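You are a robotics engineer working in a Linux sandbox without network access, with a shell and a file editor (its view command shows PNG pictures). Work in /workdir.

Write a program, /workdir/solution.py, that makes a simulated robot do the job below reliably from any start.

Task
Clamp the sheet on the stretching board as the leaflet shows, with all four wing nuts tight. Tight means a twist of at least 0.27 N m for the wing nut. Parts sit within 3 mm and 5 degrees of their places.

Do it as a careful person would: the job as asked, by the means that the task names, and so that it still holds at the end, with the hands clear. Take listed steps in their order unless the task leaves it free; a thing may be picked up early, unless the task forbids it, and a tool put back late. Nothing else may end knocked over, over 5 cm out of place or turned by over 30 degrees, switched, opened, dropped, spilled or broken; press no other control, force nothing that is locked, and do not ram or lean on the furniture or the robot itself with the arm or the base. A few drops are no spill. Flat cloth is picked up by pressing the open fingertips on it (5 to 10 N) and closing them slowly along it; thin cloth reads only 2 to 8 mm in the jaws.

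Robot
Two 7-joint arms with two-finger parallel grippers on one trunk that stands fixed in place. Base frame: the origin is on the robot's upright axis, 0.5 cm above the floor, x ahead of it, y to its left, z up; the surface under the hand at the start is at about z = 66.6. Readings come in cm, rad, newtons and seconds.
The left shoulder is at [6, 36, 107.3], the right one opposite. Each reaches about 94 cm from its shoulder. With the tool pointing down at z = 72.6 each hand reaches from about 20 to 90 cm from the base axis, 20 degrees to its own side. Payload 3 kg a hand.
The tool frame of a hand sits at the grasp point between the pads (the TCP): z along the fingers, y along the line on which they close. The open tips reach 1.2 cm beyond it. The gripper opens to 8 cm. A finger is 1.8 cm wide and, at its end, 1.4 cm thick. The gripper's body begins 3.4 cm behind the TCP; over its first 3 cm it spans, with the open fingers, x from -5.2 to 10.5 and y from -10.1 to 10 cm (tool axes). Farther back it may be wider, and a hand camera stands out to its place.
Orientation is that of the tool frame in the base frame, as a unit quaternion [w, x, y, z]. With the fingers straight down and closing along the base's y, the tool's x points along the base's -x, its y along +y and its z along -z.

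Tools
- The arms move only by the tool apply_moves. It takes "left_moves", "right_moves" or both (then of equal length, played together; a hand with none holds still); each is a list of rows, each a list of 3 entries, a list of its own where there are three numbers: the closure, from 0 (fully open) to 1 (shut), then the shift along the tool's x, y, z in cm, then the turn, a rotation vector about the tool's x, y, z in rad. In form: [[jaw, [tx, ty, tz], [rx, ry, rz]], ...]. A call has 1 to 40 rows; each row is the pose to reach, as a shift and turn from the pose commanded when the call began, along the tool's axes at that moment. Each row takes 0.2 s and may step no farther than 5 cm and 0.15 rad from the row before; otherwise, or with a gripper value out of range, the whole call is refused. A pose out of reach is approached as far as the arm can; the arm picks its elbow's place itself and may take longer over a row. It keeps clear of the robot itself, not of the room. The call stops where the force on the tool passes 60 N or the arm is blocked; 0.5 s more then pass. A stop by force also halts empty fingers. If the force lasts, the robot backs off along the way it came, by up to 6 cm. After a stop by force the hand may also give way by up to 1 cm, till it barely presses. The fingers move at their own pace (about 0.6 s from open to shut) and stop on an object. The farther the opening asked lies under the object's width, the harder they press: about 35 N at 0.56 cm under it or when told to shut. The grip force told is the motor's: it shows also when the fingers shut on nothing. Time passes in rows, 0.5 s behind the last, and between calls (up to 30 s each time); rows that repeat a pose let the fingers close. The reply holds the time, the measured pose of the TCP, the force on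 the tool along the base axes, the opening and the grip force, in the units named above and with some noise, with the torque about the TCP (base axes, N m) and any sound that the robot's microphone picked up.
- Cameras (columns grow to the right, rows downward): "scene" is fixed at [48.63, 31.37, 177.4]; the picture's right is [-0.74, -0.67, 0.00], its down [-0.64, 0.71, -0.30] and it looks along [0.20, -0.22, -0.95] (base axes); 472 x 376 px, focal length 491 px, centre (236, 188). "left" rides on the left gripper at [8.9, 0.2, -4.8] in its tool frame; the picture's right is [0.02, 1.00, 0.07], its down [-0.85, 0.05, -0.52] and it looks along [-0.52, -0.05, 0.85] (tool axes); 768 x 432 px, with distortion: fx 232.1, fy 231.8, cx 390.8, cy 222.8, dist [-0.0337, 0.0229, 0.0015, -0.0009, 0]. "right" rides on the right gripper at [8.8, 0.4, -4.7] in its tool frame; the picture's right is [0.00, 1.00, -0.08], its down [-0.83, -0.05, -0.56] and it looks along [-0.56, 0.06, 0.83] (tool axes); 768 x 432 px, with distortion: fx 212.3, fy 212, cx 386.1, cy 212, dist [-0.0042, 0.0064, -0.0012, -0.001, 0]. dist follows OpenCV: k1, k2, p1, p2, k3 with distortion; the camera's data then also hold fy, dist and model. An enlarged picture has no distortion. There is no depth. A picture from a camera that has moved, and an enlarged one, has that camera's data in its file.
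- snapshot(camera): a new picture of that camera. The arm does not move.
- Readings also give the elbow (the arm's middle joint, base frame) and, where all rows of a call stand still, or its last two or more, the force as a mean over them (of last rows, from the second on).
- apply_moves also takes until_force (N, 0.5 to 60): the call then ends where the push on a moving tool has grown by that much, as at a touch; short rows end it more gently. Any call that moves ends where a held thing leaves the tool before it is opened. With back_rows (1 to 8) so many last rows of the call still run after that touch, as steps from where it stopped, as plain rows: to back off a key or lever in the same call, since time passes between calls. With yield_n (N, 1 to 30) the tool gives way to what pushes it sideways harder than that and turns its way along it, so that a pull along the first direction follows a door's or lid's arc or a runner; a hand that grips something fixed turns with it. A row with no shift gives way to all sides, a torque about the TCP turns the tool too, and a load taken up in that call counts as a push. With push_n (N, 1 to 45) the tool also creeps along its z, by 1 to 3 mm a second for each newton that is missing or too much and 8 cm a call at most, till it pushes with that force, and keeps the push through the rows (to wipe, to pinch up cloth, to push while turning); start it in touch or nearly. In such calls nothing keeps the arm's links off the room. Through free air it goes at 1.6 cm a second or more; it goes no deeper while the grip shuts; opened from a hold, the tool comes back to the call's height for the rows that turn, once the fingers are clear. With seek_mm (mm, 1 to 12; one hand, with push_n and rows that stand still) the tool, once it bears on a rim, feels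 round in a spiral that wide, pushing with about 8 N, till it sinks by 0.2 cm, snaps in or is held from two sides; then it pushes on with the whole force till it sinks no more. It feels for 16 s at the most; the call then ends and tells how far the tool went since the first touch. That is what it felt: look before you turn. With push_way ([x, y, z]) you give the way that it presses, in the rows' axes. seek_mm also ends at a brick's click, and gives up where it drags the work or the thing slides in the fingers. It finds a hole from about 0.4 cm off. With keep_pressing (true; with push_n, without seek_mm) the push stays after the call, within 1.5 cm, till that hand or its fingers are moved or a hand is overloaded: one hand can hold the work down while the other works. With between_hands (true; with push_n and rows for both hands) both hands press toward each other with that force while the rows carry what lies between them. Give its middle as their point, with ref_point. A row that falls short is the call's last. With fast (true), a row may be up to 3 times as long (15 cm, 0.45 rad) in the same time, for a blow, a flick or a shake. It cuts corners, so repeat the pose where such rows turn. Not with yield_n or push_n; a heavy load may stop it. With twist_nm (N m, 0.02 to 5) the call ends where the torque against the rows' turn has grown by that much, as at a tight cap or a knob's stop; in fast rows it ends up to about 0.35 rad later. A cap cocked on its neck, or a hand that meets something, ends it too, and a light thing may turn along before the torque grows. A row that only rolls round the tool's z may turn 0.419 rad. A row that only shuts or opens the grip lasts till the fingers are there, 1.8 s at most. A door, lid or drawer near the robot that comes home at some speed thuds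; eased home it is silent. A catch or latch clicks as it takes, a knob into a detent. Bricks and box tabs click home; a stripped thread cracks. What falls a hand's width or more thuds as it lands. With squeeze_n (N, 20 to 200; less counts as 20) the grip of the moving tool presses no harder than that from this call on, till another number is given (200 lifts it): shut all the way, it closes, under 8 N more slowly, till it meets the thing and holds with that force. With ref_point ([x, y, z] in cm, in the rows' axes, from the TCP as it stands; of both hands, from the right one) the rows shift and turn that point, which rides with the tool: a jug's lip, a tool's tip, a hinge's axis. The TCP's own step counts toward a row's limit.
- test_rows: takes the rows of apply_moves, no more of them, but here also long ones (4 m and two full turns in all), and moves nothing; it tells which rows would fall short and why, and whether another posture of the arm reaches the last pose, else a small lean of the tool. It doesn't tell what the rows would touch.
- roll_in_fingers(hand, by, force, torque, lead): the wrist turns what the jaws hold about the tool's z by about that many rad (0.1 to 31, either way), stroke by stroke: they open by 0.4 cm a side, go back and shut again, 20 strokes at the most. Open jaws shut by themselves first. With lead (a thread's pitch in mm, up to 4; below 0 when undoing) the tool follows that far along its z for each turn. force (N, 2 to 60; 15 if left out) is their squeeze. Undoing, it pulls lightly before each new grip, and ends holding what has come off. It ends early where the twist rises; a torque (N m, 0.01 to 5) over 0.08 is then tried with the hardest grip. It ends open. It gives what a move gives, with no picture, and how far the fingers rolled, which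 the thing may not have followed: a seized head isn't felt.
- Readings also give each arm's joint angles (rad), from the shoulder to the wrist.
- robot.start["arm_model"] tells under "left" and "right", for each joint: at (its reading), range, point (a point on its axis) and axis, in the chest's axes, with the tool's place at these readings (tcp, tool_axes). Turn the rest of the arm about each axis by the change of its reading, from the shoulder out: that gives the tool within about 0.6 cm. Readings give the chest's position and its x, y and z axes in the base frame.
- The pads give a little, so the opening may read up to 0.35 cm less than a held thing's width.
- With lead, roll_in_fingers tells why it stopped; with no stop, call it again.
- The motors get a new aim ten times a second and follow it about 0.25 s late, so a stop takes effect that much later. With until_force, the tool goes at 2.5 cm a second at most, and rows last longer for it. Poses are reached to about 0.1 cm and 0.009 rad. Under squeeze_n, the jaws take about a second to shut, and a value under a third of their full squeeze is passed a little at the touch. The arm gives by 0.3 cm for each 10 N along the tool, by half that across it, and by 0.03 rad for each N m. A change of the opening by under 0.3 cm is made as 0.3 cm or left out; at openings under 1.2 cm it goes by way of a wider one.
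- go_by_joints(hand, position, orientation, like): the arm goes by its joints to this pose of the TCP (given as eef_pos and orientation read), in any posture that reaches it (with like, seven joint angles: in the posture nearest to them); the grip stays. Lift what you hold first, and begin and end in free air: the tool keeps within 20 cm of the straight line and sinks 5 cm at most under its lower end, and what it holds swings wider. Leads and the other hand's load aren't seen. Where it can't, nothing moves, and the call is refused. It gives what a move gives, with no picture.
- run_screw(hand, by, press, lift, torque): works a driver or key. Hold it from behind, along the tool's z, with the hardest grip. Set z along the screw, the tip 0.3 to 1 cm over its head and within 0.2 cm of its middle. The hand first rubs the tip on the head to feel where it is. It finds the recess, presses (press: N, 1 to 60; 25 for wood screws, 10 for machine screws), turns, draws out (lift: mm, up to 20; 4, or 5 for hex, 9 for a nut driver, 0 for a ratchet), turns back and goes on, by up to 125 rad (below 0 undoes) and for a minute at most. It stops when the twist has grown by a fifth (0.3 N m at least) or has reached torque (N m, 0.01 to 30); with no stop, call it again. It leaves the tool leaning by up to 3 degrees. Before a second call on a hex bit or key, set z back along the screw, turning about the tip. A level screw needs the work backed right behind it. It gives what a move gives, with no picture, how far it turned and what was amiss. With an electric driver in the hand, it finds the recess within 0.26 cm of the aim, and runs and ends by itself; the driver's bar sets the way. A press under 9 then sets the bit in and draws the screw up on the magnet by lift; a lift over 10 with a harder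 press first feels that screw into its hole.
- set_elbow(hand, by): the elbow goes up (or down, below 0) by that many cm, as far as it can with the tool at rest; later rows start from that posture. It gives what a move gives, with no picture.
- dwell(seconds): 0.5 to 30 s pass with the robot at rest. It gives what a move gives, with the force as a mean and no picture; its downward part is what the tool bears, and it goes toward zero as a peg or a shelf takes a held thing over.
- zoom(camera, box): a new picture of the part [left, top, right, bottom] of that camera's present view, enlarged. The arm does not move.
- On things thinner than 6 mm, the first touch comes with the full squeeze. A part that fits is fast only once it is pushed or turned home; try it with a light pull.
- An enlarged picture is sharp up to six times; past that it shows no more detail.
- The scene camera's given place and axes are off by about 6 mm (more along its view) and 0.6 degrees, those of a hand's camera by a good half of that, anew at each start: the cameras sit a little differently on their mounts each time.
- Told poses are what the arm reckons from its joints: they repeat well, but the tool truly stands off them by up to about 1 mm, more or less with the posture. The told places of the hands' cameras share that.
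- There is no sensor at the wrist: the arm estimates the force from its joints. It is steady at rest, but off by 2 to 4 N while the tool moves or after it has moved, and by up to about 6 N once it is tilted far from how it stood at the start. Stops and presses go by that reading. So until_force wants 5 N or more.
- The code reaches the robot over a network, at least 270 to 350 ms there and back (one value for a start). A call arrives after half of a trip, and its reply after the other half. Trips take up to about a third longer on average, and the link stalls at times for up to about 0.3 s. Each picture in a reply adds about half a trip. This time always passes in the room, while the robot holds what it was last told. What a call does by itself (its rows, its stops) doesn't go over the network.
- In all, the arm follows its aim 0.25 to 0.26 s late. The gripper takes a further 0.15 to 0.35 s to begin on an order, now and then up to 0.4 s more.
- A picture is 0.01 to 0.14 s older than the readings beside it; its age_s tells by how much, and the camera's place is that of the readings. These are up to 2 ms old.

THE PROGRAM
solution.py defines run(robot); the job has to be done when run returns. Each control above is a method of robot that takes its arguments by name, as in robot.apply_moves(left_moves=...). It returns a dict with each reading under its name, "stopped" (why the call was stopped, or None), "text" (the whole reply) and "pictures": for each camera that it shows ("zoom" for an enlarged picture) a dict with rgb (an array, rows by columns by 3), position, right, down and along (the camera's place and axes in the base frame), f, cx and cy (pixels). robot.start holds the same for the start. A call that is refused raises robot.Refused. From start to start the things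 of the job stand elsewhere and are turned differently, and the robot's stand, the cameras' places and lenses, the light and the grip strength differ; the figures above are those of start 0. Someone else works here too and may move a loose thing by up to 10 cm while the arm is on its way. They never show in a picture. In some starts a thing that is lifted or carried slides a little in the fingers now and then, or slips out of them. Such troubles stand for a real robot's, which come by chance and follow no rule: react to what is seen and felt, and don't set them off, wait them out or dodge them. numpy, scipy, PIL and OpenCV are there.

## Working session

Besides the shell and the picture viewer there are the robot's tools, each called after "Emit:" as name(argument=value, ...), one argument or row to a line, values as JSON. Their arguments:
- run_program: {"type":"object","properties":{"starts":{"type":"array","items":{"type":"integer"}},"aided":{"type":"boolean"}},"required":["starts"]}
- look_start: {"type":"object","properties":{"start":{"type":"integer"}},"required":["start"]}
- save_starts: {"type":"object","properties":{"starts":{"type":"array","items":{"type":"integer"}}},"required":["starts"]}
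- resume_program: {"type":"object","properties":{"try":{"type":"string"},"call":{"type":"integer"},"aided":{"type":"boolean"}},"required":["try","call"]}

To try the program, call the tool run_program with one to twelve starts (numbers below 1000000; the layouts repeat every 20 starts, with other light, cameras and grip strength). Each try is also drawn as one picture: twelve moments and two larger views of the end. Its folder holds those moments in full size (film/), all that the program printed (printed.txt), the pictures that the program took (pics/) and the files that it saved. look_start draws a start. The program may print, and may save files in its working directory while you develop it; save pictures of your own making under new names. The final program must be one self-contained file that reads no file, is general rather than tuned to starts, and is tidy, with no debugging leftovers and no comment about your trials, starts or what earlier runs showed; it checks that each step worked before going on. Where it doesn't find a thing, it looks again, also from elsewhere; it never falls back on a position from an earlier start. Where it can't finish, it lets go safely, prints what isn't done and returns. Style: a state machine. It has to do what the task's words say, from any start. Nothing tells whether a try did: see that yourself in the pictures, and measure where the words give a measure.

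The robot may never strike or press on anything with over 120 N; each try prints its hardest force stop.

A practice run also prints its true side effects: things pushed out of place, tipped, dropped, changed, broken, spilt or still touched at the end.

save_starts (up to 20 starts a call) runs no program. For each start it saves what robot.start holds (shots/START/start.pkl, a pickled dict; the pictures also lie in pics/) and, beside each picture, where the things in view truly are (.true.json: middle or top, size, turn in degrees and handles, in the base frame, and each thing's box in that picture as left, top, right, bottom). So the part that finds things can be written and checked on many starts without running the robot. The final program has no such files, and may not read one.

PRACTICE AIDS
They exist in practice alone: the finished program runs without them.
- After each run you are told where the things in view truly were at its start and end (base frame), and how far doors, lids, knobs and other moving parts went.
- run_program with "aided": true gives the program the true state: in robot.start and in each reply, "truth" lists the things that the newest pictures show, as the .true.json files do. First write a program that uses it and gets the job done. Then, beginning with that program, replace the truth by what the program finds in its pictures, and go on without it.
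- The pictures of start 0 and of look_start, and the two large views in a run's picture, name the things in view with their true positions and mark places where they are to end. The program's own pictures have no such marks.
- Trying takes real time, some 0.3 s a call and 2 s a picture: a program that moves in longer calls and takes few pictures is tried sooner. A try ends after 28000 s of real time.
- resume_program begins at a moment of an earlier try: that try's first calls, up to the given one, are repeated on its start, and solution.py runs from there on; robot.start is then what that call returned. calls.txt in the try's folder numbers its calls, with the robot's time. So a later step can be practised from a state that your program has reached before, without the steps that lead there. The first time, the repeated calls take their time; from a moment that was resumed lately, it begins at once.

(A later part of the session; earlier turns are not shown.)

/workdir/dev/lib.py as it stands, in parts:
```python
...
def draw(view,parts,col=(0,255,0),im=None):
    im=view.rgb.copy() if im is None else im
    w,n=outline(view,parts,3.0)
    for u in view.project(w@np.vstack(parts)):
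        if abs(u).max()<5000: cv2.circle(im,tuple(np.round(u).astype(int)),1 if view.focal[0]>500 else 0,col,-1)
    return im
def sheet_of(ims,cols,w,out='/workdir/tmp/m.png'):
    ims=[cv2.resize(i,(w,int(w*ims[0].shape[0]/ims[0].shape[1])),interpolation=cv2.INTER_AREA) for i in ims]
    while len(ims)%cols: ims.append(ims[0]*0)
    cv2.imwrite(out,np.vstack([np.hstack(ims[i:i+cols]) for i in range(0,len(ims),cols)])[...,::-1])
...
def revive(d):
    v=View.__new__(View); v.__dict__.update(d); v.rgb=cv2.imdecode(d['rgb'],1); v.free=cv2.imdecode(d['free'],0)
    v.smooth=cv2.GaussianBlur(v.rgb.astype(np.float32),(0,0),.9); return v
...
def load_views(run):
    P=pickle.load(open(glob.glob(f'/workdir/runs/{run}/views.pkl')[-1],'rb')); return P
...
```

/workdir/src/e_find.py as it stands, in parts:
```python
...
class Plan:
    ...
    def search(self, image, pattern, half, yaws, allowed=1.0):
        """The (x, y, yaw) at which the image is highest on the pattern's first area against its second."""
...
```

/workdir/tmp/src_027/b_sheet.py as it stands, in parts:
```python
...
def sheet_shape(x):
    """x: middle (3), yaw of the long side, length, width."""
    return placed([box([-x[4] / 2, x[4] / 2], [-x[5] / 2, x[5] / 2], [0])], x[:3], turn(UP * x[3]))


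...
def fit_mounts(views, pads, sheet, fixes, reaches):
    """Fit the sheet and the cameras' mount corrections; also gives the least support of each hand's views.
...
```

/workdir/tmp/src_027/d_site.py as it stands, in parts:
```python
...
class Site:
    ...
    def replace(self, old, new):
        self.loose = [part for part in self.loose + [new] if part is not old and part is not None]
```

Emit:
run_program(
  starts=[185,187,189,192,193,194,195,196,197,199,200,202],
  aided=true,
)

```text
start 185: the program ran to its end; ended at 2720 s after 1188 calls; force stops 0; side effects: none; picture: runs/028_start185/film.png
truly, at the start (base frame, cm): stretching board middle [79.5, 3.6, 81.2], turned -125.0 degrees; short clamp bar middle [96.3, 30.3, 80.3], turned -29.0 degrees; long clamp bar middle [90.9, 24.2, 80.3], turned 141.0 degrees; short clamp bar middle [61.3, -20.8, 80.3], turned -31.0 degrees; long clamp bar middle [65.7, -15.0, 80.3], turned 134.0 degrees; wing nut middle [92.6, 16.6, 79.6], turned 54.0 degrees; wing nut middle [96.3, 36.1, 80.2], turned -111.0 degrees; wing nut middle [72.6, -15.0, 79.6], turned -36.0 degrees; wing nut middle [65.1, -29.3, 80.2], turned -174.0 degrees; wing nut tray middle [60.3, -19.7, 79.5], turned -131.0 degrees; stretcher leaflet middle [99.5, -13.0, 92.1], turned -124.0 degrees
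truly, at the end (base frame, cm): stretching board middle [77.9, 5.0, 81.2], turned -123.0 degrees; short clamp bar middle [85.0, 16.0, 81.6], turned -33.0 degrees; long clamp bar middle [85.7, -0.1, 81.6], turned 58.0 degrees; short clamp bar middle [70.9, -6.0, 81.6], turned -33.0 degrees; long clamp bar middle [70.1, 10.1, 81.7], turned 58.0 degrees; wing nut middle [84.4, 20.2, 79.9], turned 2.0 degrees; wing nut middle [77.1, 21.0, 83.4], turned 21.0 degrees; wing nut middle [92.8, 11.0, 83.4], turned 16.0 degrees; wing nut middle [78.7, -11.0, 83.4], turned 155.0 degrees; wing nut tray middle [60.0, -20.2, 79.5], turned -132.0 degrees; sample pan tin middle [34.1, -62.0, 75.0], turned -53.0 degrees
plan_nut: the jaws missed the part
plan_nut: there is no way to get at a wing nut
choose: no loose wing nut is in sight
plan_nut: there is no way to get at a wing nut
plan_nut: there is no way to get at a wing nut
plan_nut: there is no way to get at a wing nut
plan_nut: there is no way to get at a wing nut
DEV LIMIT
Not done: 0 bars are not in place and 1 wing nuts are not tight.

start 187: the program ran to its end; ended at 1783 s after 771 calls; force stops 0; side effects: none; picture: runs/028_start187/film.png
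truly, at the start (base frame, cm): stretching board middle [50.7, 5.9, 66.4], turned 83.0 degrees; short clamp bar middle [47.2, 31.6, 65.7], turned -177.0 degrees; long clamp bar middle [48.2, 25.7, 65.7], turned 4.0 degrees; short clamp bar middle [43.1, -27.8, 65.7], turned -167.0 degrees; long clamp bar middle [44.0, -21.8, 65.7], turned -173.0 degrees; wing nut middle [61.2, 31.1, 65.7], turned 81.0 degrees; wing nut middle [46.3, 37.4, 65.7], turned -169.0 degrees; wing nut middle [56.6, -28.1, 65.7], turned -26.0 degrees; wing nut middle [49.3, -38.9, 65.2], turned 26.0 degrees; clamp bar tray middle [49.3, 31.8, 65.1], turned -90.0 degrees; stretcher leaflet middle [78.0, 4.7, 76.1], turned -105.0 degrees; wing nut tray middle [44.2, -26.1, 65.1], turned -83.0 degrees
truly, at the end (base frame, cm): stretching board middle [51.1, 5.9, 66.4], turned 82.0 degrees; short clamp bar middle [52.7, 17.6, 66.8], turned 172.0 degrees; long clamp bar middle [42.7, 7.1, 66.8], turned -98.0 degrees; short clamp bar middle [49.3, -5.9, 66.8], turned 172.0 degrees; long clamp bar middle [59.4, 4.6, 66.8], turned -98.0 degrees; wing nut middle [61.1, 16.3, 68.3], turned -131.0 degrees; wing nut middle [41.0, -4.6, 68.3], turned -126.0 degrees; wing nut middle [57.7, -7.0, 68.2], turned -154.0 degrees; wing nut middle [44.5, 18.8, 68.3], turned 45.0 degrees; wing nut tray middle [44.2, -26.2, 65.1], turned -83.0 degrees; clamp bar tray middle [49.3, 31.7, 65.1], turned -89.0 degrees; sample pan tin middle [48.3, -69.6, 66.4], turned -18.0 degrees
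truly, parts that move: teal mailer left inner wall turns from 90 (shut) to 0 (open) degrees: -0 at the start, -0 to -0 on the way, -0 at the end
seat_bar: stopped in row 4 (left hand): the held thing left the tool; the commanded pose is now the measured one
check_bar: the bar isn't on its studs
Done: all four bars are in place and all four wing nuts are tight.

start 189: the program ran to its end; ended at 1527 s after 646 calls; force stops 0; side effects: none; picture: runs/028_start189/film.png
truly, at the start (base frame, cm): stretching board middle [56.1, 1.1, 76.6], turned -100.0 degrees; short clamp bar middle [46.7, 35.9, 75.6], turned 1.0 degrees; long clamp bar middle [48.4, 30.0, 75.6], turned 7.0 degrees; short clamp bar middle [58.7, -28.3, 75.6], turned -179.0 degrees; long clamp bar middle [61.2, -23.1, 75.6], turned -179.0 degrees; wing nut middle [52.4, 46.3, 75.5], turned 63.0 degrees; wing nut middle [63.5, 24.5, 74.9], turned 168.0 degrees; wing nut middle [60.8, -45.0, 74.9], turned -127.0 degrees; wing nut middle [53.3, -41.4, 75.0], turned -136.0 degrees; wing nut tray middle [61.2, -29.3, 74.8], turned -89.0 degrees; clamp bar tray middle [48.3, 36.1, 74.8], turned -74.0 degrees
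truly, at the end (base frame, cm): stretching board middle [56.2, 1.2, 76.6], turned -101.0 degrees; short clamp bar middle [58.6, 14.2, 77.0], turned -11.0 degrees; long clamp bar middle [47.0, 3.0, 77.0], turned -101.0 degrees; short clamp bar middle [53.7, -11.6, 77.0], turned 169.0 degrees; long clamp bar middle [65.4, -0.5, 77.0], turned -101.0 degrees; wing nut middle [49.5, 15.9, 78.8], turned -44.0 degrees; wing nut middle [67.8, 12.4, 78.8], turned -40.0 degrees; wing nut middle [44.6, -9.9, 78.8], turned 125.0 degrees; wing nut middle [62.9, -13.4, 78.8], turned -66.0 degrees; clamp bar tray middle [48.3, 36.1, 74.8], turned -74.0 degrees; wing nut tray middle [61.2, -29.3, 74.8], turned -89.0 degrees
Done: all four bars are in place and all four wing nuts are tight.

start 192: the program ran to its end; ended at 1899 s after 825 calls; force stops 0; side effects: none; picture: runs/028_start192/film.png
truly, at the start (base frame, cm): stretching board middle [45.7, 6.4, 86.0], turned 87.0 degrees; short clamp bar middle [51.8, 38.8, 84.9], turned -176.0 degrees; long clamp bar middle [51.9, 31.1, 84.9], turned 9.0 degrees; short clamp bar middle [43.7, -25.4, 84.9], turned 163.0 degrees; long clamp bar middle [44.7, -15.0, 84.9], turned -1.0 degrees; wing nut middle [52.8, 44.8, 84.8], turned 93.0 degrees; wing nut middle [66.2, 45.8, 84.8], turned -101.0 degrees; wing nut middle [57.9, -31.5, 84.8], turned 89.0 degrees; wing nut middle [41.1, -45.3, 84.1], turned -57.0 degrees; clamp bar tray middle [52.7, 37.4, 84.1], turned -85.0 degrees; stretcher leaflet middle [81.7, 0.7, 98.5], turned -98.0 degrees; wing nut tray middle [45.1, -23.3, 84.1], turned -93.0 degrees
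truly, at the end (base frame, cm): stretching board middle [46.1, 6.5, 86.0], turned 85.0 degrees; short clamp bar middle [47.4, 20.4, 86.5], turned 175.0 degrees; long clamp bar middle [36.3, 7.3, 86.5], turned 85.0 degrees; short clamp bar middle [45.0, -7.5, 86.5], turned 175.0 degrees; long clamp bar middle [56.1, 5.6, 86.5], turned 85.0 degrees; wing nut middle [57.2, 19.5, 88.6], turned 180.0 degrees; wing nut middle [37.5, 21.2, 88.6], turned 173.0 degrees; wing nut middle [54.8, -8.2, 88.5], turned -176.0 degrees; wing nut middle [35.0, -6.5, 88.5], turned -146.0 degrees; clamp bar tray middle [52.7, 37.4, 84.1], turned -85.0 degrees; wing nut tray middle [45.1, -23.3, 84.1], turned -93.0 degrees
fetch_bar: the short part is no longer where it was seen
plan_nut: stopped in row 2 (right hand): the held thing left the tool; the commanded pose is now the measured one
start_nut: the nut didn't go onto the stud
Done: all four bars are in place and all four wing nuts are tight.

start 193: the program ran to its end; ended at 1581 s after 670 calls; force stops 0; side effects: none; picture: runs/028_start193/film.png
truly, at the start (base frame, cm): stretching board middle [41.9, 19.6, 93.4], turned 106.0 degrees; short clamp bar middle [37.5, 49.0, 92.3], turned 176.0 degrees; long clamp bar middle [36.5, 41.4, 92.3], turned -173.0 degrees; short clamp bar middle [49.6, -15.3, 92.3], turned -160.0 degrees; long clamp bar middle [48.3, -9.5, 92.3], turned -159.0 degrees; wing nut middle [29.4, 55.1, 92.2], turned -63.0 degrees; wing nut middle [44.1, 52.7, 92.2], turned -132.0 degrees; wing nut middle [50.4, -30.2, 91.5], turned 26.0 degrees; wing nut middle [50.0, -1.6, 91.5], turned -113.0 degrees; clamp bar tray middle [37.5, 49.0, 91.5], turned -84.0 degrees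; wing nut tray middle [50.9, -15.8, 91.5], turned -71.0 degrees; stretcher leaflet middle [78.9, 18.6, 105.8], turned -80.0 degrees
truly, at the end (base frame, cm): stretching board middle [42.0, 19.9, 93.4], turned 105.0 degrees; short clamp bar middle [38.7, 32.6, 93.9], turned -165.0 degrees; long clamp bar middle [51.0, 22.4, 93.9], turned 105.0 degrees; short clamp bar middle [45.3, 7.3, 93.9], turned -165.0 degrees; long clamp bar middle [33.1, 17.5, 93.9], turned -75.0 degrees; wing nut middle [47.7, 34.9, 95.9], turned 55.0 degrees; wing nut middle [36.4, 5.0, 95.9], turned -99.0 degrees; wing nut middle [29.8, 30.2, 95.9], turned -137.0 degrees; wing nut middle [54.3, 9.7, 95.9], turned 75.0 degrees; wing nut tray middle [50.9, -15.8, 91.5], turned -71.0 degrees; clamp bar tray middle [37.5, 49.0, 91.5], turned -84.0 degrees
Done: all four bars are in place and all four wing nuts are tight.

start 194: the program ran to its end; ended at 1536 s after 650 calls; force stops 0; side effects: none; picture: runs/028_start194/film.png
truly, at the start (base frame, cm): stretching board middle [49.1, -1.5, 83.9], turned -94.0 degrees; short clamp bar middle [38.8, 36.6, 82.9], turned -148.0 degrees; long clamp bar middle [45.1, 26.9, 82.9], turned -168.0 degrees; short clamp bar middle [48.8, -31.7, 82.9], turned -179.0 degrees; long clamp bar middle [52.4, -25.9, 82.9], turned 175.0 degrees; wing nut middle [56.1, 40.8, 82.8], turned -76.0 degrees; wing nut middle [52.3, 20.7, 82.1], turned 8.0 degrees; wing nut middle [31.3, -6.9, 82.1], turned 72.0 degrees; wing nut middle [34.6, -42.1, 82.1], turned -106.0 degrees; wing nut tray middle [50.2, -30.9, 82.1], turned -100.0 degrees; clamp bar tray middle [43.7, 33.3, 82.1], turned -87.0 degrees; stretcher leaflet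 middle [80.2, -0.4, 96.2], turned -80.0 degrees
truly, at the end (base frame, cm): stretching board middle [49.2, -1.6, 83.9], turned -94.0 degrees; short clamp bar middle [50.2, 11.3, 84.4], turned 176.0 degrees; long clamp bar middle [40.1, -0.9, 84.4], turned -94.0 degrees; short clamp bar middle [48.3, -14.4, 84.4], turned 176.0 degrees; long clamp bar middle [58.4, -2.2, 84.4], turned -94.0 degrees; wing nut middle [41.0, 11.9, 86.2], turned 109.0 degrees; wing nut middle [59.3, 10.6, 86.2], turned 110.0 degrees; wing nut middle [57.4, -15.0, 86.2], turned -94.0 degrees; wing nut middle [39.2, -13.7, 86.2], turned -83.0 degrees; clamp bar tray middle [43.7, 33.3, 82.1], turned -87.0 degrees; wing nut tray middle [50.2, -30.9, 82.1], turned -100.0 degrees; sample pan tin middle [65.4, -72.8, 83.7], turned -28.0 degrees
Done: all four bars are in place and all four wing nuts are tight.

start 195: the program ran to its end; ended at 1599 s after 715 calls; force stops 0; side effects: none; picture: runs/028_start195/film.png
truly, at the start (base frame, cm): stretching board middle [60.0, 7.6, 70.7], turned 14.0 degrees; short clamp bar middle [61.3, 35.5, 69.9], turned 165.0 degrees; long clamp bar middle [61.2, 29.4, 69.9], turned 174.0 degrees; short clamp bar middle [59.3, -19.1, 69.9], turned -180.0 degrees; long clamp bar middle [60.9, -15.2, 69.9], turned 179.0 degrees; wing nut middle [62.6, 47.9, 69.4], turned 172.0 degrees; wing nut middle [54.0, 46.5, 69.4], turned -55.0 degrees; wing nut middle [63.2, -36.0, 69.4], turned 69.0 degrees; wing nut middle [64.9, -28.2, 69.9], turned -1.0 degrees; wing nut tray middle [58.5, -20.9, 69.3], turned -100.0 degrees; clamp bar tray middle [61.5, 33.6, 69.3], turned -86.0 degrees; stretcher leaflet middle [88.2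, 6.8, 80.5], turned -90.0 degrees
truly, at the end (base frame, cm): stretching board middle [60.8, 8.0, 70.7], turned 11.0 degrees; short clamp bar middle [72.4, 10.3, 71.1], turned 101.0 degrees; long clamp bar middle [59.2, 16.2, 71.1], turned -169.0 degrees; short clamp bar middle [49.2, 5.6, 71.1], turned -79.0 degrees; long clamp bar middle [62.4, -0.3, 71.1], turned -169.0 degrees; wing nut middle [70.7, 18.5, 72.7], turned 152.0 degrees; wing nut middle [47.6, 13.9, 72.7], turned 24.0 degrees; wing nut middle [50.9, -2.6, 72.7], turned -43.0 degrees; wing nut middle [74.0, 2.1, 72.7], turned 54.0 degrees; wing nut tray middle [58.5, -20.9, 69.3], turned -100.0 degrees; clamp bar tray middle [61.5, 33.6, 69.3], turned -86.0 degrees; sample pan tin middle [56.0, -63.1, 68.0], turned -19.0 degrees
truly, parts that move: teal mailer left inner wall turns from 90 (shut) to 0 (open) degrees: -0 at the start, -0 to -0 on the way, -0 at the end
Done: all four bars are in place and all four wing nuts are tight.

start 196: the program ran to its end; ended at 2070 s after 889 calls; force stops 0; side effects: none; picture: runs/028_start196/film.png
truly, at the start (base frame, cm): stretching board middle [50.2, 6.4, 60.4], turned 6.0 degrees; short clamp bar middle [53.4, 39.6, 59.6], turned 176.0 degrees; long clamp bar middle [51.8, 33.0, 59.6], turned 162.0 degrees; short clamp bar middle [56.0, -18.8, 59.6], turned 166.0 degrees; long clamp bar middle [56.9, -12.7, 59.6], turned 176.0 degrees; wing nut middle [35.7, 46.4, 59.1], turned 77.0 degrees; wing nut middle [41.8, 43.6, 59.6], turned 19.0 degrees; wing nut middle [59.1, -6.3, 59.1], turned -69.0 degrees; wing nut middle [55.3, -34.2, 59.1], turned -172.0 degrees; wing nut tray middle [57.3, -18.1,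 59.0], turned -99.0 degrees; clamp bar tray middle [51.6, 37.4, 59.0], turned -91.0 degrees; stretcher leaflet middle [81.9, 9.0, 69.8], turned -81.0 degrees
truly, at the end (base frame, cm): stretching board middle [50.2, 6.3, 60.4], turned 5.0 degrees; short clamp bar middle [38.9, 5.3, 60.8], turned 95.0 degrees; long clamp bar middle [49.6, 14.5, 60.8], turned -175.0 degrees; short clamp bar middle [61.7, 7.3, 60.8], turned -85.0 degrees; long clamp bar middle [51.0, -1.8, 60.8], turned -175.0 degrees; wing nut middle [38.1, 13.4, 62.3], turned -75.0 degrees; wing nut middle [60.9, 15.4, 62.3], turned -155.0 degrees; wing nut middle [62.4, -0.8, 62.3], turned 96.0 degrees; wing nut middle [39.6, -2.8, 62.3], turned -141.0 degrees; clamp bar tray middle [51.6, 37.4, 59.0], turned -91.0 degrees; wing nut tray middle [57.3, -18.1, 59.0], turned -99.0 degrees; sample pan tin middle [66.0, -59.0, 63.5], turned 0.0 degrees; teal mailer left inner wall middle [65.2, -69.2, 62.9], turned to -0.0 degrees (shut 90.0, open 0.0)
truly, parts that move: teal mailer left inner wall turns from 90 (shut) to 0 (open) degrees: -0 at the start, -0 to -0 on the way, -0 at the end; teal mailer left wall top turns from 90 (shut) to 0 (open) degrees: -0 at the start, -0 to -0 on the way, -0 at the end
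check_bar: the bar isn't on its studs
plan_nut: stopped in row 3 (left hand): the held thing left the tool; the commanded pose is now the measured one
plan_nut: the jaws missed the part
Done: all four bars are in place and all four wing nuts are tight.

start 197: the program ran to its end; ended at 374 s after 184 calls; force stops 0; side effects: none; picture: runs/028_start197/film.png
truly, at the start (base frame, cm): stretching board middle [64.2, 1.1, 72.3], turned 176.0 degrees; short clamp bar middle [70.0, 26.5, 71.4], turned -179.0 degrees; long clamp bar middle [70.3, 20.3, 71.4], turned 179.0 degrees; short clamp bar middle [62.2, -24.9, 71.4], turned -11.0 degrees; long clamp bar middle [64.7, -17.8, 71.4], turned -179.0 degrees; wing nut middle [71.6, 32.3, 71.3], turned 77.0 degrees; wing nut middle [75.7, 38.0, 70.7], turned -15.0 degrees; wing nut middle [68.0, -40.1, 70.7], turned 162.0 degrees; wing nut middle [50.6, -38.9, 70.7], turned 144.0 degrees; wing nut tray middle [64.7, -25.0, 70.7], turned -92.0 degrees; clamp bar tray middle [71.7, 25.7, 70.7], turned -90.0 degrees
truly, at the end (base frame, cm): stretching board middle [64.2, 1.1, 72.3], turned 176.0 degrees; short clamp bar middle [70.0, 26.5, 71.4], turned -179.0 degrees; long clamp bar middle [70.3, 20.3, 71.4], turned 179.0 degrees; short clamp bar middle [62.2, -24.9, 71.4], turned -11.0 degrees; long clamp bar middle [64.7, -17.8, 71.4], turned -179.0 degrees; wing nut middle [71.6, 32.3, 71.3], turned 77.0 degrees; wing nut middle [75.7, 38.0, 70.7], turned -15.0 degrees; wing nut middle [68.0, -40.1, 70.7], turned 162.0 degrees; wing nut middle [50.6, -38.9, 70.7], turned 144.0 degrees; wing nut tray middle [64.7, -25.0, 70.7], turned -92.0 degrees; sample pan tin middle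 [59.0, -66.9, 72.9], turned -38.0 degrees; clamp bar tray middle [71.7, 25.7, 70.7], turned -90.0 degrees
calibrate: the sheet's rim doesn't show clearly
calibrate: the sheet's rim doesn't show clearly
calibrate: the sheet's rim doesn't show clearly
calibrate: the sheet's rim doesn't show clearly
calibrate: the sheet's rim doesn't show clearly
calibrate: the sheet's rim doesn't show clearly
calibrate: the sheet's rim doesn't show clearly
calibrate: the sheet's rim doesn't show clearly
calibrate: the sheet's rim doesn't show clearly
Not done: 4 bars are not in place and 4 wing nuts are not tight.

start 199: the program ran to its end; ended at 1648 s after 681 calls; force stops 0; side effects: none; picture: runs/028_start199/film.png
truly, at the start (base frame, cm): stretching board middle [61.1, 2.9, 67.0], turned -18.0 degrees; short clamp bar middle [68.3, 27.5, 66.1], turned 149.0 degrees; long clamp bar middle [68.3, 22.0, 66.1], turned 150.0 degrees; short clamp bar middle [44.1, -21.7, 66.1], turned 163.0 degrees; long clamp bar middle [44.3, -16.0, 66.1], turned 158.0 degrees; wing nut middle [75.4, 31.1, 66.1], turned 11.0 degrees; wing nut middle [88.5, 31.7, 65.6], turned 80.0 degrees; wing nut middle [40.7, -40.3, 65.6], turned 6.0 degrees; wing nut middle [40.9, -30.2, 66.1], turned -78.0 degrees; wing nut tray middle [42.3, -23.8, 65.5], turned -113.0 degrees; clamp bar tray middle [71.8, 26.4, 65.5], turned -123.0 degrees; stretcher leaflet middle [88.0, -12.7, 77.4], turned -121.0 degrees
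truly, at the end (base frame, cm): stretching board middle [61.3, 2.9, 67.0], turned -22.0 degrees; short clamp bar middle [49.8, 7.4, 67.4], turned 69.0 degrees; long clamp bar middle [64.6, 11.1, 67.4], turned 158.0 degrees; short clamp bar middle [72.9, -1.6, 67.4], turned -112.0 degrees; long clamp bar middle [58.1, -5.3, 67.4], turned 159.0 degrees; wing nut middle [76.0, 6.6, 69.0], turned -64.0 degrees; wing nut middle [53.0, 15.6, 69.0], turned 12.0 degrees; wing nut middle [46.6, -0.8, 69.0], turned 110.0 degrees; wing nut middle [69.6, -9.8, 69.0], turned 9.0 degrees; wing nut tray middle [42.3, -23.8, 65.5], turned -113.0 degrees; clamp bar tray middle [71.8, 26.4, 65.5], turned -123.0 degrees; sample pan tin middle [34.6, -69.0, 72.4], turned -166.0 degrees
truly, parts that move: teal mailer left inner wall turns from 90 (shut) to 0 (open) degrees: -0 at the start, -0 to -0 on the way, -0 at the end; teal mailer left back ear turns from 90 (shut) to 0 (open) degrees: 0 at the start, 0 to 0 on the way, 0 at the end
Done: all four bars are in place and all four wing nuts are tight.

start 200: the program ran to its end; ended at 1714 s after 722 calls; force stops 0; side effects: none; picture: runs/028_start200/film.png
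truly, at the start (base frame, cm): stretching board middle [76.0, 2.5, 68.6], turned -11.0 degrees; short clamp bar middle [77.8, 32.6, 67.8], turned 157.0 degrees; long clamp bar middle [74.8, 26.7, 67.8], turned 153.0 degrees; short clamp bar middle [69.4, -23.4, 67.8], turned 152.0 degrees; long clamp bar middle [73.0, -19.5, 67.8], turned 147.0 degrees; wing nut middle [83.0, 46.7, 67.2], turned 105.0 degrees; wing nut middle [66.2, 19.8, 67.2], turned 15.0 degrees; wing nut middle [76.3, -41.8, 67.2], turned -59.0 degrees; wing nut middle [61.1, -27.0, 67.8], turned 126.0 degrees; wing nut tray middle [69.9, -23.0, 67.2], turned -117.0 degrees; clamp bar tray middle [80.0, 32.1, 67.2], turned -116.0 degrees
truly, at the end (base frame, cm): stretching board middle [74.3, 2.5, 68.6], turned -13.0 degrees; short clamp bar middle [63.2, 5.0, 69.0], turned 78.0 degrees; long clamp bar middle [76.2, 10.5, 69.0], turned 167.0 degrees; short clamp bar middle [85.6, 0.1, 69.0], turned -103.0 degrees; long clamp bar middle [72.6, -5.4, 69.0], turned 167.0 degrees; wing nut middle [64.9, 13.0, 70.6], turned -39.0 degrees; wing nut middle [87.3, 8.0, 70.6], turned 38.0 degrees; wing nut middle [61.4, -2.9, 70.6], turned 47.0 degrees; wing nut middle [83.7, -7.9, 70.6], turned 120.0 degrees; wing nut tray middle [69.9, -23.0, 67.2], turned -117.0 degrees; clamp bar tray middle [80.0, 32.1, 67.2], turned -116.0 degrees; sample pan tin middle [74.4, -63.3, 65.1], turned 35.0 degrees
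truly, parts that move: teal mailer left inner wall turns from 90 (shut) to 0 (open) degrees: -0 at the start, -0 to -0 on the way, -0 at the end; teal mailer left wall top turns from 90 (shut) to 0 (open) degrees: -0 at the start, -0 to -0 on the way, -0 at the end; teal mailer left outer wall turns from 90 (shut) to 0 (open) degrees: -0 at the start, -0 to -0 on the way, -0 at the end; teal mailer left back ear turns from 90 (shut) to 0 (open) degrees: 0 at the start, 0 to 0 on the way, 0 at the end
Done: all four bars are in place and all four wing nuts are tight.

start 202: the program ran to its end; ended at 1556 s after 669 calls; force stops 0; side effects: none; picture: runs/028_start202/film.png
truly, at the start (base frame, cm): stretching board middle [51.4, 12.7, 82.5], turned -146.0 degrees; short clamp bar middle [43.9, 43.6, 81.5], turned -155.0 degrees; long clamp bar middle [48.1, 40.4, 81.5], turned -152.0 degrees; short clamp bar middle [59.2, -17.1, 81.5], turned 173.0 degrees; long clamp bar middle [57.0, -9.1, 81.5], turned -171.0 degrees; wing nut middle [39.7, 56.8, 80.9], turned -167.0 degrees; wing nut middle [53.5, 55.8, 81.5], turned 143.0 degrees; wing nut middle [51.6, -36.0, 80.9], turned 78.0 degrees; wing nut middle [66.4, -32.0, 80.9], turned -150.0 degrees; clamp bar tray middle [44.7, 45.2, 80.8], turned -66.0 degrees; wing nut tray middle [58.4, -16.8, 80.8], turned -80.0 degrees; stretcher leaflet middle [87.3, 23.3, 93.8], turned -85.0 degrees
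truly, at the end (base frame, cm): stretching board middle [51.9, 12.8, 82.5], turned -148.0 degrees; short clamp bar middle [63.8, 20.2, 82.9], turned 122.0 degrees; long clamp bar middle [46.6, 21.3, 82.9], turned -148.0 degrees; short clamp bar middle [40.0, 5.5, 82.9], turned -58.0 degrees; long clamp bar middle [57.2, 4.4, 82.9], turned -148.0 degrees; wing nut middle [58.5, 28.6, 84.7], turned -95.0 degrees; wing nut middle [68.9, 11.8, 84.7], turned -37.0 degrees; wing nut middle [45.3, -2.9, 84.7], turned 59.0 degrees; wing nut middle [34.9, 13.9, 84.7], turned -53.0 degrees; clamp bar tray middle [44.7, 45.2, 80.8], turned -66.0 degrees; wing nut tray middle [58.4, -16.8, 80.8], turned -80.0 degrees
Done: all four bars are in place and all four wing nuts are tight.
```

```bash
cd /workdir && cp -r src tmp/src_028 && cat src/b_sheet.py && sed -n 100,270p src/a_core.py
```

```text
# ------------------------------------------------------------------ the sheet, and the cameras' true mounts

SHEET = np.array([22.05, 15.45])  # at scale 1, as are the other sizes of the kit
PAD_FACE = box([0.9], [-0.83, 0.83], [-0.6, 0.93])  # the black side of the shut pads, in tool axes


def sheet_shape(x):
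    """x: middle (3), yaw of the long side, length, width."""
    return placed([box([-x[4] / 2, x[4] / 2], [-x[5] / 2, x[5] / 2], [0])], x[:3], turn(UP * x[3]))


def spot_sheet(view):
    """The sheet in one view, its distance judged from its size; None if it isn't seen whole."""
    best, best_score = None, 0.0
    for image in (view.smooth[..., 2], -warmth(view.smooth), view.smooth[..., 2] - 250 * warmth(view.smooth)):
        for level in np.linspace(*np.percentile(image, [35, 99.7]), 16):
            mask = cv2.morphologyEx((image > level).astype(np.uint8) & view.free, cv2.MORPH_OPEN, np.ones((3, 3)))
            for contour in cv2.findContours(mask, cv2.RETR_LIST, cv2.CHAIN_APPROX_SIMPLE)[0]:
                if cv2.contourArea(contour) < 900 or view.ray(contour[:, 0])[:, 2].max() > -0.2:
                    continue
                rim = (view.on_level(contour[:, 0], view.place[2] - 30.0) - view.place)[:, :2].astype(np.float32)
                middle, (a, b), angle = cv2.minAreaRect(rim)
                yaw = np.radians(angle) + (np.pi / 2 if b > a else 0.0)
                a, b = max(a, b), min(a, b)
                misshape = abs(np.log(a / b * SHEET[1] / SHEET[0])) + 1 - cv2.contourArea(rim) / (a * b)
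                grow = 1.1 * np.sqrt(SHEET.prod() / (a * b))
                x = np.r_[view.place + grow * np.r_[middle, -30.0], yaw, grow * a, grow * b]
                if misshape > 0.2 or not (20 < x[0] < 110 and abs(x[1]) < 60 and 40 < x[2] < 115):
                    continue
                weights, _ = outline(view, sheet_shape(x), 4.0)
                inner, outer = (sample(view.smooth, view.project(weights @ sheet_shape(x + [0, 0, 0, 0, d, d])[0]))
                                for d in (-2.4, 1.8))
                framed = np.mean((warmth(outer) > warmth(inner) + 0.06) & (outer[:, 2] < inner[:, 2])
                                 & (outer[:, 0] > 0.6 * inner[:, 0]) & (outer[:, 1] < 1.1 * inner[:, 1]))
                if framed > 0.7 and framed - 2 * misshape > best_score:
                    best, best_score = x, framed - 2 * misshape
    return best


def locate_sheet(sightings):
    """The sheet from two (view, spotted sheet) sightings that agree on it; None if no two do."""
    best, least = None, 1.0
    for pair in itertools.combinations(sightings, 2):
        rays = [(view.place, unit(x[:3] - view.place)) for view, x in pair]
        middle, miss = meeting_point(rays)
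        near, far = [np.r_[middle, x[3], x[4:] * norm(middle - view.place) / norm(x[:3] - view.place)]
                     for view, x in sorted(pair, key=lambda seen: norm(middle - seen[0].place))]
        doubt = max(miss / 2.0, abs(np.log(near[4] / far[4])) / 0.12, abs(wrap(near[3] - far[3], np.pi)) / 0.15,
                    0.25 / max(norm(rays[0][1] - rays[1][1]), 1e-3))
        if doubt < least and 0.8 < near[4] / SHEET[0] < 1.45:
            best, least = near, doubt
    return best


def leaving_paper(view, sheet, reach):
    """An edge strength for the sheet's rim. In a wide search it ignores edges with wood on their inside."""
    if reach < 0.35:
        return to_warmer
    paper = np.median(warmth(sample(view.smooth, view.project(sheet[:3] + ring(5.0, 0)))))
    return lambda inner, outer: (np.maximum(warmth(outer) - warmth(inner), 0)
                                 * np.clip((paper + 0.23 - warmth(inner)) / 0.1, 0, 1))


def fit_mounts(views, pads, sheet, fixes, reaches):
    """Fit the sheet and the cameras' mount corrections; also gives the least support of each hand's views.

    views: {hand: views of the sheet}; pads: {hand: (view, tool place, tool axes) with the jaws shut}.
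    """
    prior = np.r_[sheet, np.zeros(14)]
    spread = np.r_[3, 3, 3, 0.1, 3, 3, ([0.3] * 3 + [0.004] * 3 + [0.1]) * 2]
    x = np.r_[sheet, fixes["left"], 0, fixes["right"], 0]
    where = {"left": 6, "right": 13}
    faces = {hand: placed([PAD_FACE], place, axes) for hand, (_, place, axes) in pads.items()}

    def apply(y):
        for hand, at in where.items():
            for view in views[hand] + list(pads.get(hand, ())[:1]):
                view.correct(y[at:at + 6])
        return sheet_shape(y)
    for reach in reaches:
        parts = apply(x)
        edges = [(hand, Edges(view, parts, max(2.5, reach * view.px_per_cm(x[:3])), leaving_paper(view, x, reach)))
                 for hand in HANDS for view in views[hand]]
        pad_edges = {hand: Edges(view, faces[hand], 0.6 * reach * view.px_per_cm(place), to_brighter,
                                 lambda points: (points - place) @ axes[:, 2] > -0.4)
                     for hand, (view, place, axes) in pads.items()}

        def misses(y):
            moved = apply(y)
            return np.concatenate([e.misses(moved) + y[where[hand] + 6] for hand, e in edges]
                                  + [0.5 * e.misses(faces[hand]) for hand, e in pad_edges.items()])
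        x = robust_fit(misses, x, prior, spread, max(1.2, 4 * reach))
    parts = apply(x)
    support = {hand: [e.support(parts, 2.5) for h, e in edges if h == hand] for hand in HANDS}
    for hand, e in pad_edges.items():
        support[hand].append(e.support(faces[hand], 4.0))
    return x[:6], {hand: x[at:at + 6] for hand, at in where.items()}, support
        self.smooth = cv2.GaussianBlur(self.rgb.astype(np.float32), (0, 0), 0.9)
        self.told_place = np.array(picture["position"], float)
        self.told_axes = Rotation.from_matrix(
            np.column_stack([picture[name] for name in ("right", "down", "along")])).as_matrix()
        self.correct(fix)

    def correct(self, fix):
        self.place = self.told_place + self.told_axes @ fix[:3]
        self.axes = self.told_axes @ turn(fix[3:])

    def depth(self, points):
        return (np.asarray(points) - self.place) @ self.axes[:, 2]

    def project(self, points):
        local = (np.asarray(points) - self.place) @ self.axes
        return self.centre + self.focal * local[..., :2] / np.maximum(local[..., 2:], 0.3)

    def ray(self, pixels):
        xy = (np.asarray(pixels, float) - self.centre) / self.focal
        d = xy @ self.axes[:, :2].T + self.axes[:, 2]
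        return d / np.linalg.norm(d, axis=-1, keepdims=True)

    def on_level(self, pixels, z):
        d = self.ray(pixels)
        return self.place + d * (z - self.place[2]) / np.minimum(d[..., 2:], -0.02)

    def px_per_cm(self, point):
        return self.focal[0] / max(float(self.depth(point)), 1.0)

    def shows(self, points):
        """Which of the points lie in the picture and are not masked."""
        seen = sample(self.free, self.project(points), cv2.INTER_NEAREST, cv2.BORDER_CONSTANT)
        return (seen > 0) & (self.depth(points) > 0.5)

    def cover(self, parts, grow=0):
        """The mask of the pixels that the convex parts cover."""
        mask = np.zeros(self.free.shape, np.uint8)
        for part in parts:
            hull = cv2.convexHull(np.round(np.clip(self.project(part), -2e4, 2e4)).astype(np.int32))
            cv2.fillConvexPoly(mask, hull, 1)
            if grow:
                cv2.polylines(mask, [hull], True, 1, 2 * int(grow))
        return mask

    def mask_out(self, parts):
        self.free = self.free & (1 - self.cover(parts))


def sample(image, pixels, how=cv2.INTER_LINEAR, border=cv2.BORDER_REPLICATE):
    pixels = np.asarray(pixels, np.float32)
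    grid = pixels.reshape(-1, pixels.shape[-2] if pixels.ndim > 1 else 1, 2)
    return cv2.remap(image, grid, None, how, borderMode=border).reshape(pixels.shape[:-1] + image.shape[2:])


def warmth(rgb):
    return np.log((rgb[..., 0] + 6.0) / (rgb[..., 2] + 6.0))


def redness(rgb):
    return np.log((rgb[..., 0] + 6.0) / (rgb[..., 1] + 6.0))


def contrast(a, b):
    """How unlike two colours are; a change of tint counts more than one of shade."""
    mean = 0.5 * (a + b) + 8.0
    level = np.linalg.norm(mean, axis=-1, keepdims=True)
    step = (b - a) / level
    shade = np.sum(step * mean / level, axis=-1) ** 2
    return np.sqrt(shade + 9.0 * np.maximum(np.sum(step * step, axis=-1) - shade, 0.0))


def to_warmer(inner, outer):
    return contrast(inner, outer) * (warmth(outer) > warmth(inner))


def to_brighter(inner, outer):
    return np.maximum((outer - inner).mean(axis=-1), 0.0) / 100.0


def outline(view, parts, spacing):
    """Points along the outline of a union of convex parts: vertex weights and outward normals."""
    starts = np.cumsum([0] + [len(part) for part in parts])
    vertices = np.vstack(parts)
    pixels, depth = view.project(vertices), np.maximum(view.depth(vertices), 0.3)
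    hulls = []
    for first, last in zip(starts, starts[1:]):
        a = first + cv2.convexHull(pixels[first:last].astype(np.float32), returnPoints=False).ravel()
        b = np.roll(a, -1)
        step = pixels[b] - pixels[a]
        length = np.linalg.norm(step, axis=1) + 1e-9
        hulls.append((a, b, length, np.column_stack([step[:, 1], -step[:, 0]]) / length[:, None]))
    all_weights, all_normals = [], []
    for a, b, length, normal in hulls:
        ends = np.cumsum(length)
        along = np.arange(spacing / 2, ends[-1], max(spacing, ends[-1] / 600))
        edge = np.searchsorted(ends, along)
        share = 1 - (ends[edge] - along) / length[edge]
        share = share * depth[a[edge]] / (share * depth[a[edge]] + (1 - share) * depth[b[edge]])
        weights = np.zeros((len(edge), len(vertices)))
        weights[np.arange(len(edge)), a[edge]] = 1 - share
        weights[np.arange(len(edge)), b[edge]] += share
        spots = view.project(weights @ vertices)
        keep = np.ones(len(edge), bool)
        for other, _, _, other_normal in hulls:
            if other is not a:
                keep &= (spots @ other_normal.T - np.sum(pixels[other] * other_normal, axis=1)).max(axis=1) > 0.3
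        all_weights.append(weights[keep])
        all_normals.append(normal[edge][keep])
    return np.vstack(all_weights), np.vstack(all_normals)


class Edges:
    """The picture's edges found within `reach` pixels of a model's outline."""

    def __init__(self, view, parts, reach, strength=contrast, wanted=None, floor=0.04):
        weights, normals = outline(view, parts, 4.0)
        points = weights @ np.vstack(parts)
        keep = view.shows(points) if len(points) else np.zeros(0, bool)
        if wanted is not None:
            keep &= wanted(points)
        self.view, self.tried = view, int(keep.sum())
        self.weights, self.normals, self.found = weights[keep], normals[keep], view.project(points[keep])
        if self.tried:
            self._search(reach, strength, floor)

    def _search(self, reach, strength, floor):
        steps = np.arange(-np.ceil(reach) - 1.5, np.ceil(reach) + 1.6, 0.5)
        lines = self.found[:, None] + self.normals[:, None] * steps[:, None]
        sideways = self.normals[:, None, ::-1] * [1.4, -1.4]
        colour = sum(sample(self.view.smooth, lines + k * sideways) for k in (-1, 0, 1)) / 3
        free = sample(self.view.free, lines, cv2.INTER_NEAREST, cv2.BORDER_CONSTANT)
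        power = strength(colour[:, :-4], colour[:, 4:]) * free[:, :-4] * free[:, 4:]
        before, here, after, steps = power[:, :-2], power[:, 1:-1], power[:, 2:], steps[3:-3]
        peaks = here * (here >= before) * (here > after) * (here > floor)
        rows, best = np.arange(len(here)), np.argmax(peaks * np.exp(-(steps / reach) ** 2), axis=1)
        before, here, after = before[rows, best], here[rows, best], after[rows, best]
        offset = steps[best] + 0.25 * (after - before) / np.maximum(2 * here - before - after, 1e-6)
        good = peaks[rows, best] > 0
        self.found = (self.found + self.normals * offset[:, None])[good]
        self.weights, self.normals = self.weights[good], self.normals[good]

    def misses(self, parts):
        return np.sum((self.view.project(self.weights @ np.vstack(parts)) - self.found) * self.normals, axis=1)

    def support(self, parts, within=1.5):
        return float(np.sum(np.abs(self.misses(parts)) < within)) / max(self.tried, 8)


def robust_fit(misses, start, prior, spread, scale):
    """Parameters near `prior` that make most of the misses small."""
    def residuals(x):
        m = misses(prior + x * spread)
        return np.concatenate([np.sign(m) * np.sqrt(np.log1p((m / scale) ** 2)), x])
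    return prior + spread * least_squares(residuals, (start - prior) / spread, method="lm", max_nfev=25 * len(prior),
                                          xtol=1e-4, ftol=1e-4).x


def fit_outline(views, shape, guess, spread, reaches, **search):
    """Fit the parameters of shape() to the views. Reaches are in cm; also gives each view's support."""
    guess, spread = np.array(guess, float), np.array(spread, float)
    x = guess
    for reach in reaches:
        parts = shape(x)
        reach_px = [max(2.5, reach * view.px_per_cm(parts[0].mean(axis=0))) for view in views]
        edges = [Edges(view, parts, px, **search) for view, px in zip(views, reach_px)]

        def misses(y):
            moved = shape(y)
            return np.concatenate([e.misses(moved) for e in edges])
        x = robust_fit(misses, x, guess, spread, max(0.7, 0.25 * np.mean(reach_px)))
    return x, [e.support(shape(x), 0.6 * px) for e, px in zip(edges, reach_px)]
```

```bash
cd /workdir && cat > tmp/t14.py <<'E'
exec(open('dev/lib.py').read())
P=load_views('028_start197'); ims=[]
print([(p['call'],p['camera'],p['by'][0]) for p in P[:18]])
C=[p for p in P if 'calibrate' in p['by']]
for p in P[:3]+C[:3]:
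    v=revive(p['view']); im=v.rgb.copy(); draw(v,sheet_shape(C[0]['sheet']),(255,0,0),im); ims.append(cv2.resize(im,(768,432)))
print(C[0]['sheet'])
sheet_of(ims,2,700)
E
python3 tmp/t14.py
```

```text
[(1, 'left', '_run_module_as_main'), (2, 'right', '_run_module_as_main'), (3, 'scene', '_run_module_as_main'), (6, 'left', '<module>'), (8, 'left', '<module>'), (10, 'left', '<module>'), (12, 'left', '<module>'), (14, 'left', '<module>'), (15, 'left', '_run_module_as_main'), (16, 'right', '_run_module_as_main'), (17, 'scene', '_run_module_as_main'), (19, 'left', '_run_module_as_main'), (21, 'right', '_run_module_as_main'), (22, 'scene', '_run_module_as_main'), (25, 'left', '<module>'), (27, 'left', '<module>'), (29, 'left', '<module>'), (31, 'left', '<module>')]
[65.139  2.546 70.566  3.065 24.256 17.026]
```

View /workdir/tmp/m.png

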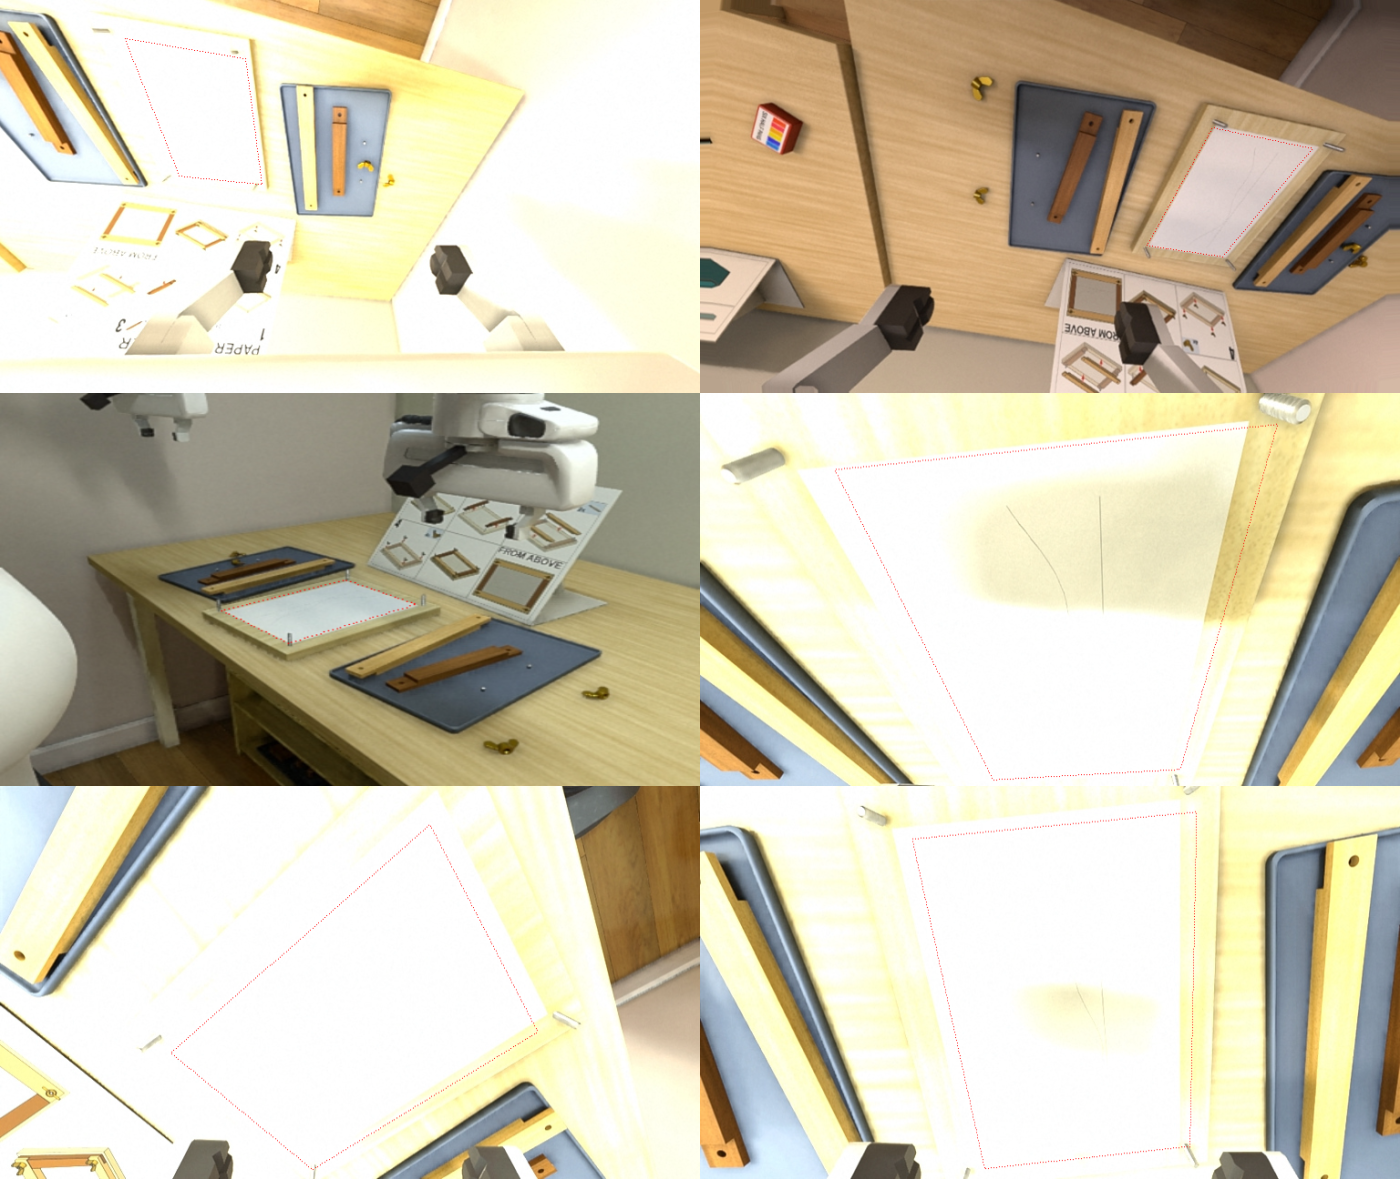

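```bash
cd /workdir && cat > dev/expo.py <<'E'
import glob,cv2,numpy as np,re,pickle
R={}
for f in sorted(glob.glob('runs/*/pics/000_left.png')+glob.glob('shots/*/pics/000_left.png')):
    s=int(re.search(r'(\d+)/pics',f)[1])
    for h in ('left','right'):
        im=cv2.imread(f.replace('left',h))
        if im is None: continue
        R[s,h[0]]=(np.mean(im.min(2)>250),np.mean(im.max(2)>250),np.median(im.mean(2)))
print(len(R))
L=sorted(R.items(),key=lambda kv:-kv[1][2])
for k,v in L[:14]+L[-6:]: print(k,np.round(v,2))
E
python3 dev/expo.py; ls runs/028_start197/pics | head -5; sed -n 60,100p src/a_core.py
```

```text
184
(197, 'l') [  0.31   0.83 245.  ]
(146, 'r') [9.00e-02 3.40e-01 2.11e+02]
(185, 'r') [0.0000e+00 1.5000e-01 1.8667e+02]
(100, 'l') [5.0000e-02 1.3000e-01 1.7367e+02]
(197, 'r') [0.0000e+00 9.0000e-02 1.6933e+02]
(102, 'r') [8.0000e-02 1.8000e-01 1.6833e+02]
(20, 'r') [3.0000e-02 6.0000e-02 1.6833e+02]
(175, 'r') [1.00e-02 1.30e-01 1.68e+02]
(177, 'r') [  0.   0. 168.]
(165, 'r') [0.0000e+00 3.0000e-02 1.6767e+02]
(189, 'r') [6.0000e-02 1.9000e-01 1.6667e+02]
(103, 'r') [0.0000e+00 7.0000e-02 1.6633e+02]
(1005, 'r') [4.0000e-02 8.0000e-02 1.6633e+02]
(156, 'r') [0.0000e+00 5.0000e-02 1.6567e+02]
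(182, 'l') [  0.     0.   101.67]
(18, 'l') [  0.   0. 101.]
(8, 'r') [  0.     0.   100.67]
(171, 'l') [ 0.    0.   99.33]
(148, 'l') [ 0.    0.   95.33]
(4, 'l') [ 0.    0.   93.33]
000_left.json
000_left.png
000_right.json
000_right.png
000_scene.json


def box(xs, ys, zs):
    return np.array(list(itertools.product(xs, ys, zs)), float)


def ring(radius, z, count=24):
    a = np.arange(count) * 2 * np.pi / count
    return np.column_stack([radius * np.cos(a), radius * np.sin(a), np.full(count, z)])


def placed(parts, origin, axes):
    return [origin + part @ axes.T for part in parts]


def meeting_point(rays):
    """The point nearest to all (origin, direction) rays, and its largest miss."""
    across = [np.eye(3) - np.outer(d, d) for _, d in rays]
    point = np.linalg.lstsq(sum(across), sum(a @ o for a, (o, _) in zip(across, rays)), rcond=None)[0]
    return point, max(norm(a @ (point - o)) for a, (o, _) in zip(across, rays))


# ------------------------------------------------------------------ pictures


class View:
    """A picture as a pinhole view. `fix` corrects the told camera pose, in the camera's axes."""

    def __init__(self, picture, fix=np.zeros(6)):
        self.rgb = np.ascontiguousarray(picture["rgb"], np.uint8)
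        self.size = np.array(self.rgb.shape[1::-1])
        self.focal = np.array([picture["f"], picture.get("fy", picture["f"])], float)
        self.centre = np.array([picture["cx"], picture["cy"]]) - 0.5
        self.free = np.ones(self.rgb.shape[:2], np.uint8)
        if picture.get("dist") is not None:
            k = np.array([[self.focal[0], 0, self.centre[0]], [0, self.focal[1], self.centre[1]], [0, 0, 1]])
            maps = cv2.initUndistortRectifyMap(
                k, np.asarray(picture["dist"], float), None, k, tuple(self.size), cv2.CV_32FC1)
            self.rgb = cv2.remap(self.rgb, *maps, cv2.INTER_CUBIC, borderMode=cv2.BORDER_REPLICATE)
            self.free = cv2.remap(self.free, *maps, cv2.INTER_NEAREST)
        self.smooth = cv2.GaussianBlur(self.rgb.astype(np.float32), (0, 0), 0.9)
```

```bash
cd /workdir && cat > tmp/t15.py <<'E'
exec(open('dev/lib.py').read())
P=load_views('028_start197'); ims=[]
print([(p['call'],int(np.median(revive(p['view']).rgb))) for p in P if p['camera']=='left'][::5])
C=[p for p in P if 'calibrate' in p['by']][:5]
V=[revive(p['view']) for p in C]
sheet,fix,sup=fit_mounts({'left':V,'right':[]},{},C[0]['sheet'],{'left':np.zeros(6),'right':np.zeros(6)},(2,1,.6,.3))
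print(sheet,fix,sup)
for v in V:
    b=v.rgb[...,2].astype(float); im=np.repeat(np.clip((b-195)*4,0,255).astype(np.uint8)[...,None],3,2); ims.append(im)
sheet_of(ims[1:],2,700)
E
python3 tmp/t15.py; cat runs/028_start197/pics/000_left.json | head -40 | tr -d '\n ' | cut -c1-600
```

```text
[(1, 254), (14, 254), (29, 254), (44, 254), (53, 253), (69, 254), (84, 254), (95, 254), (113, 254), (132, 254), (151, 254), (160, 254), (180, 254)]
[65.34   1.017 71.932  3.057 25.841 16.571] {'left': array([-0.172,  0.308, -0.477, -0.001, -0.012,  0.009]), 'right': array([0., 0., 0., 0., 0., 0.])} {'left': [0.7379518072289156, 0.5, 0.8548895899053628, 0.5412541254125413, 0.3409090909090909], 'right': []}
{"position":[49.53,27.74,110.16],"right":[-0.0764,0.9965,0.0329],"down":[0.8058,0.0423,0.5907],"along":[0.5872,0.0717,-0.8063],"f":232.3,"cx":390.9,"cy":209.1,"fy":232.2,"dist":[-0.0193,0.001,-0.0003,0.001,0],"model":"radial","age_s":0.117}
```

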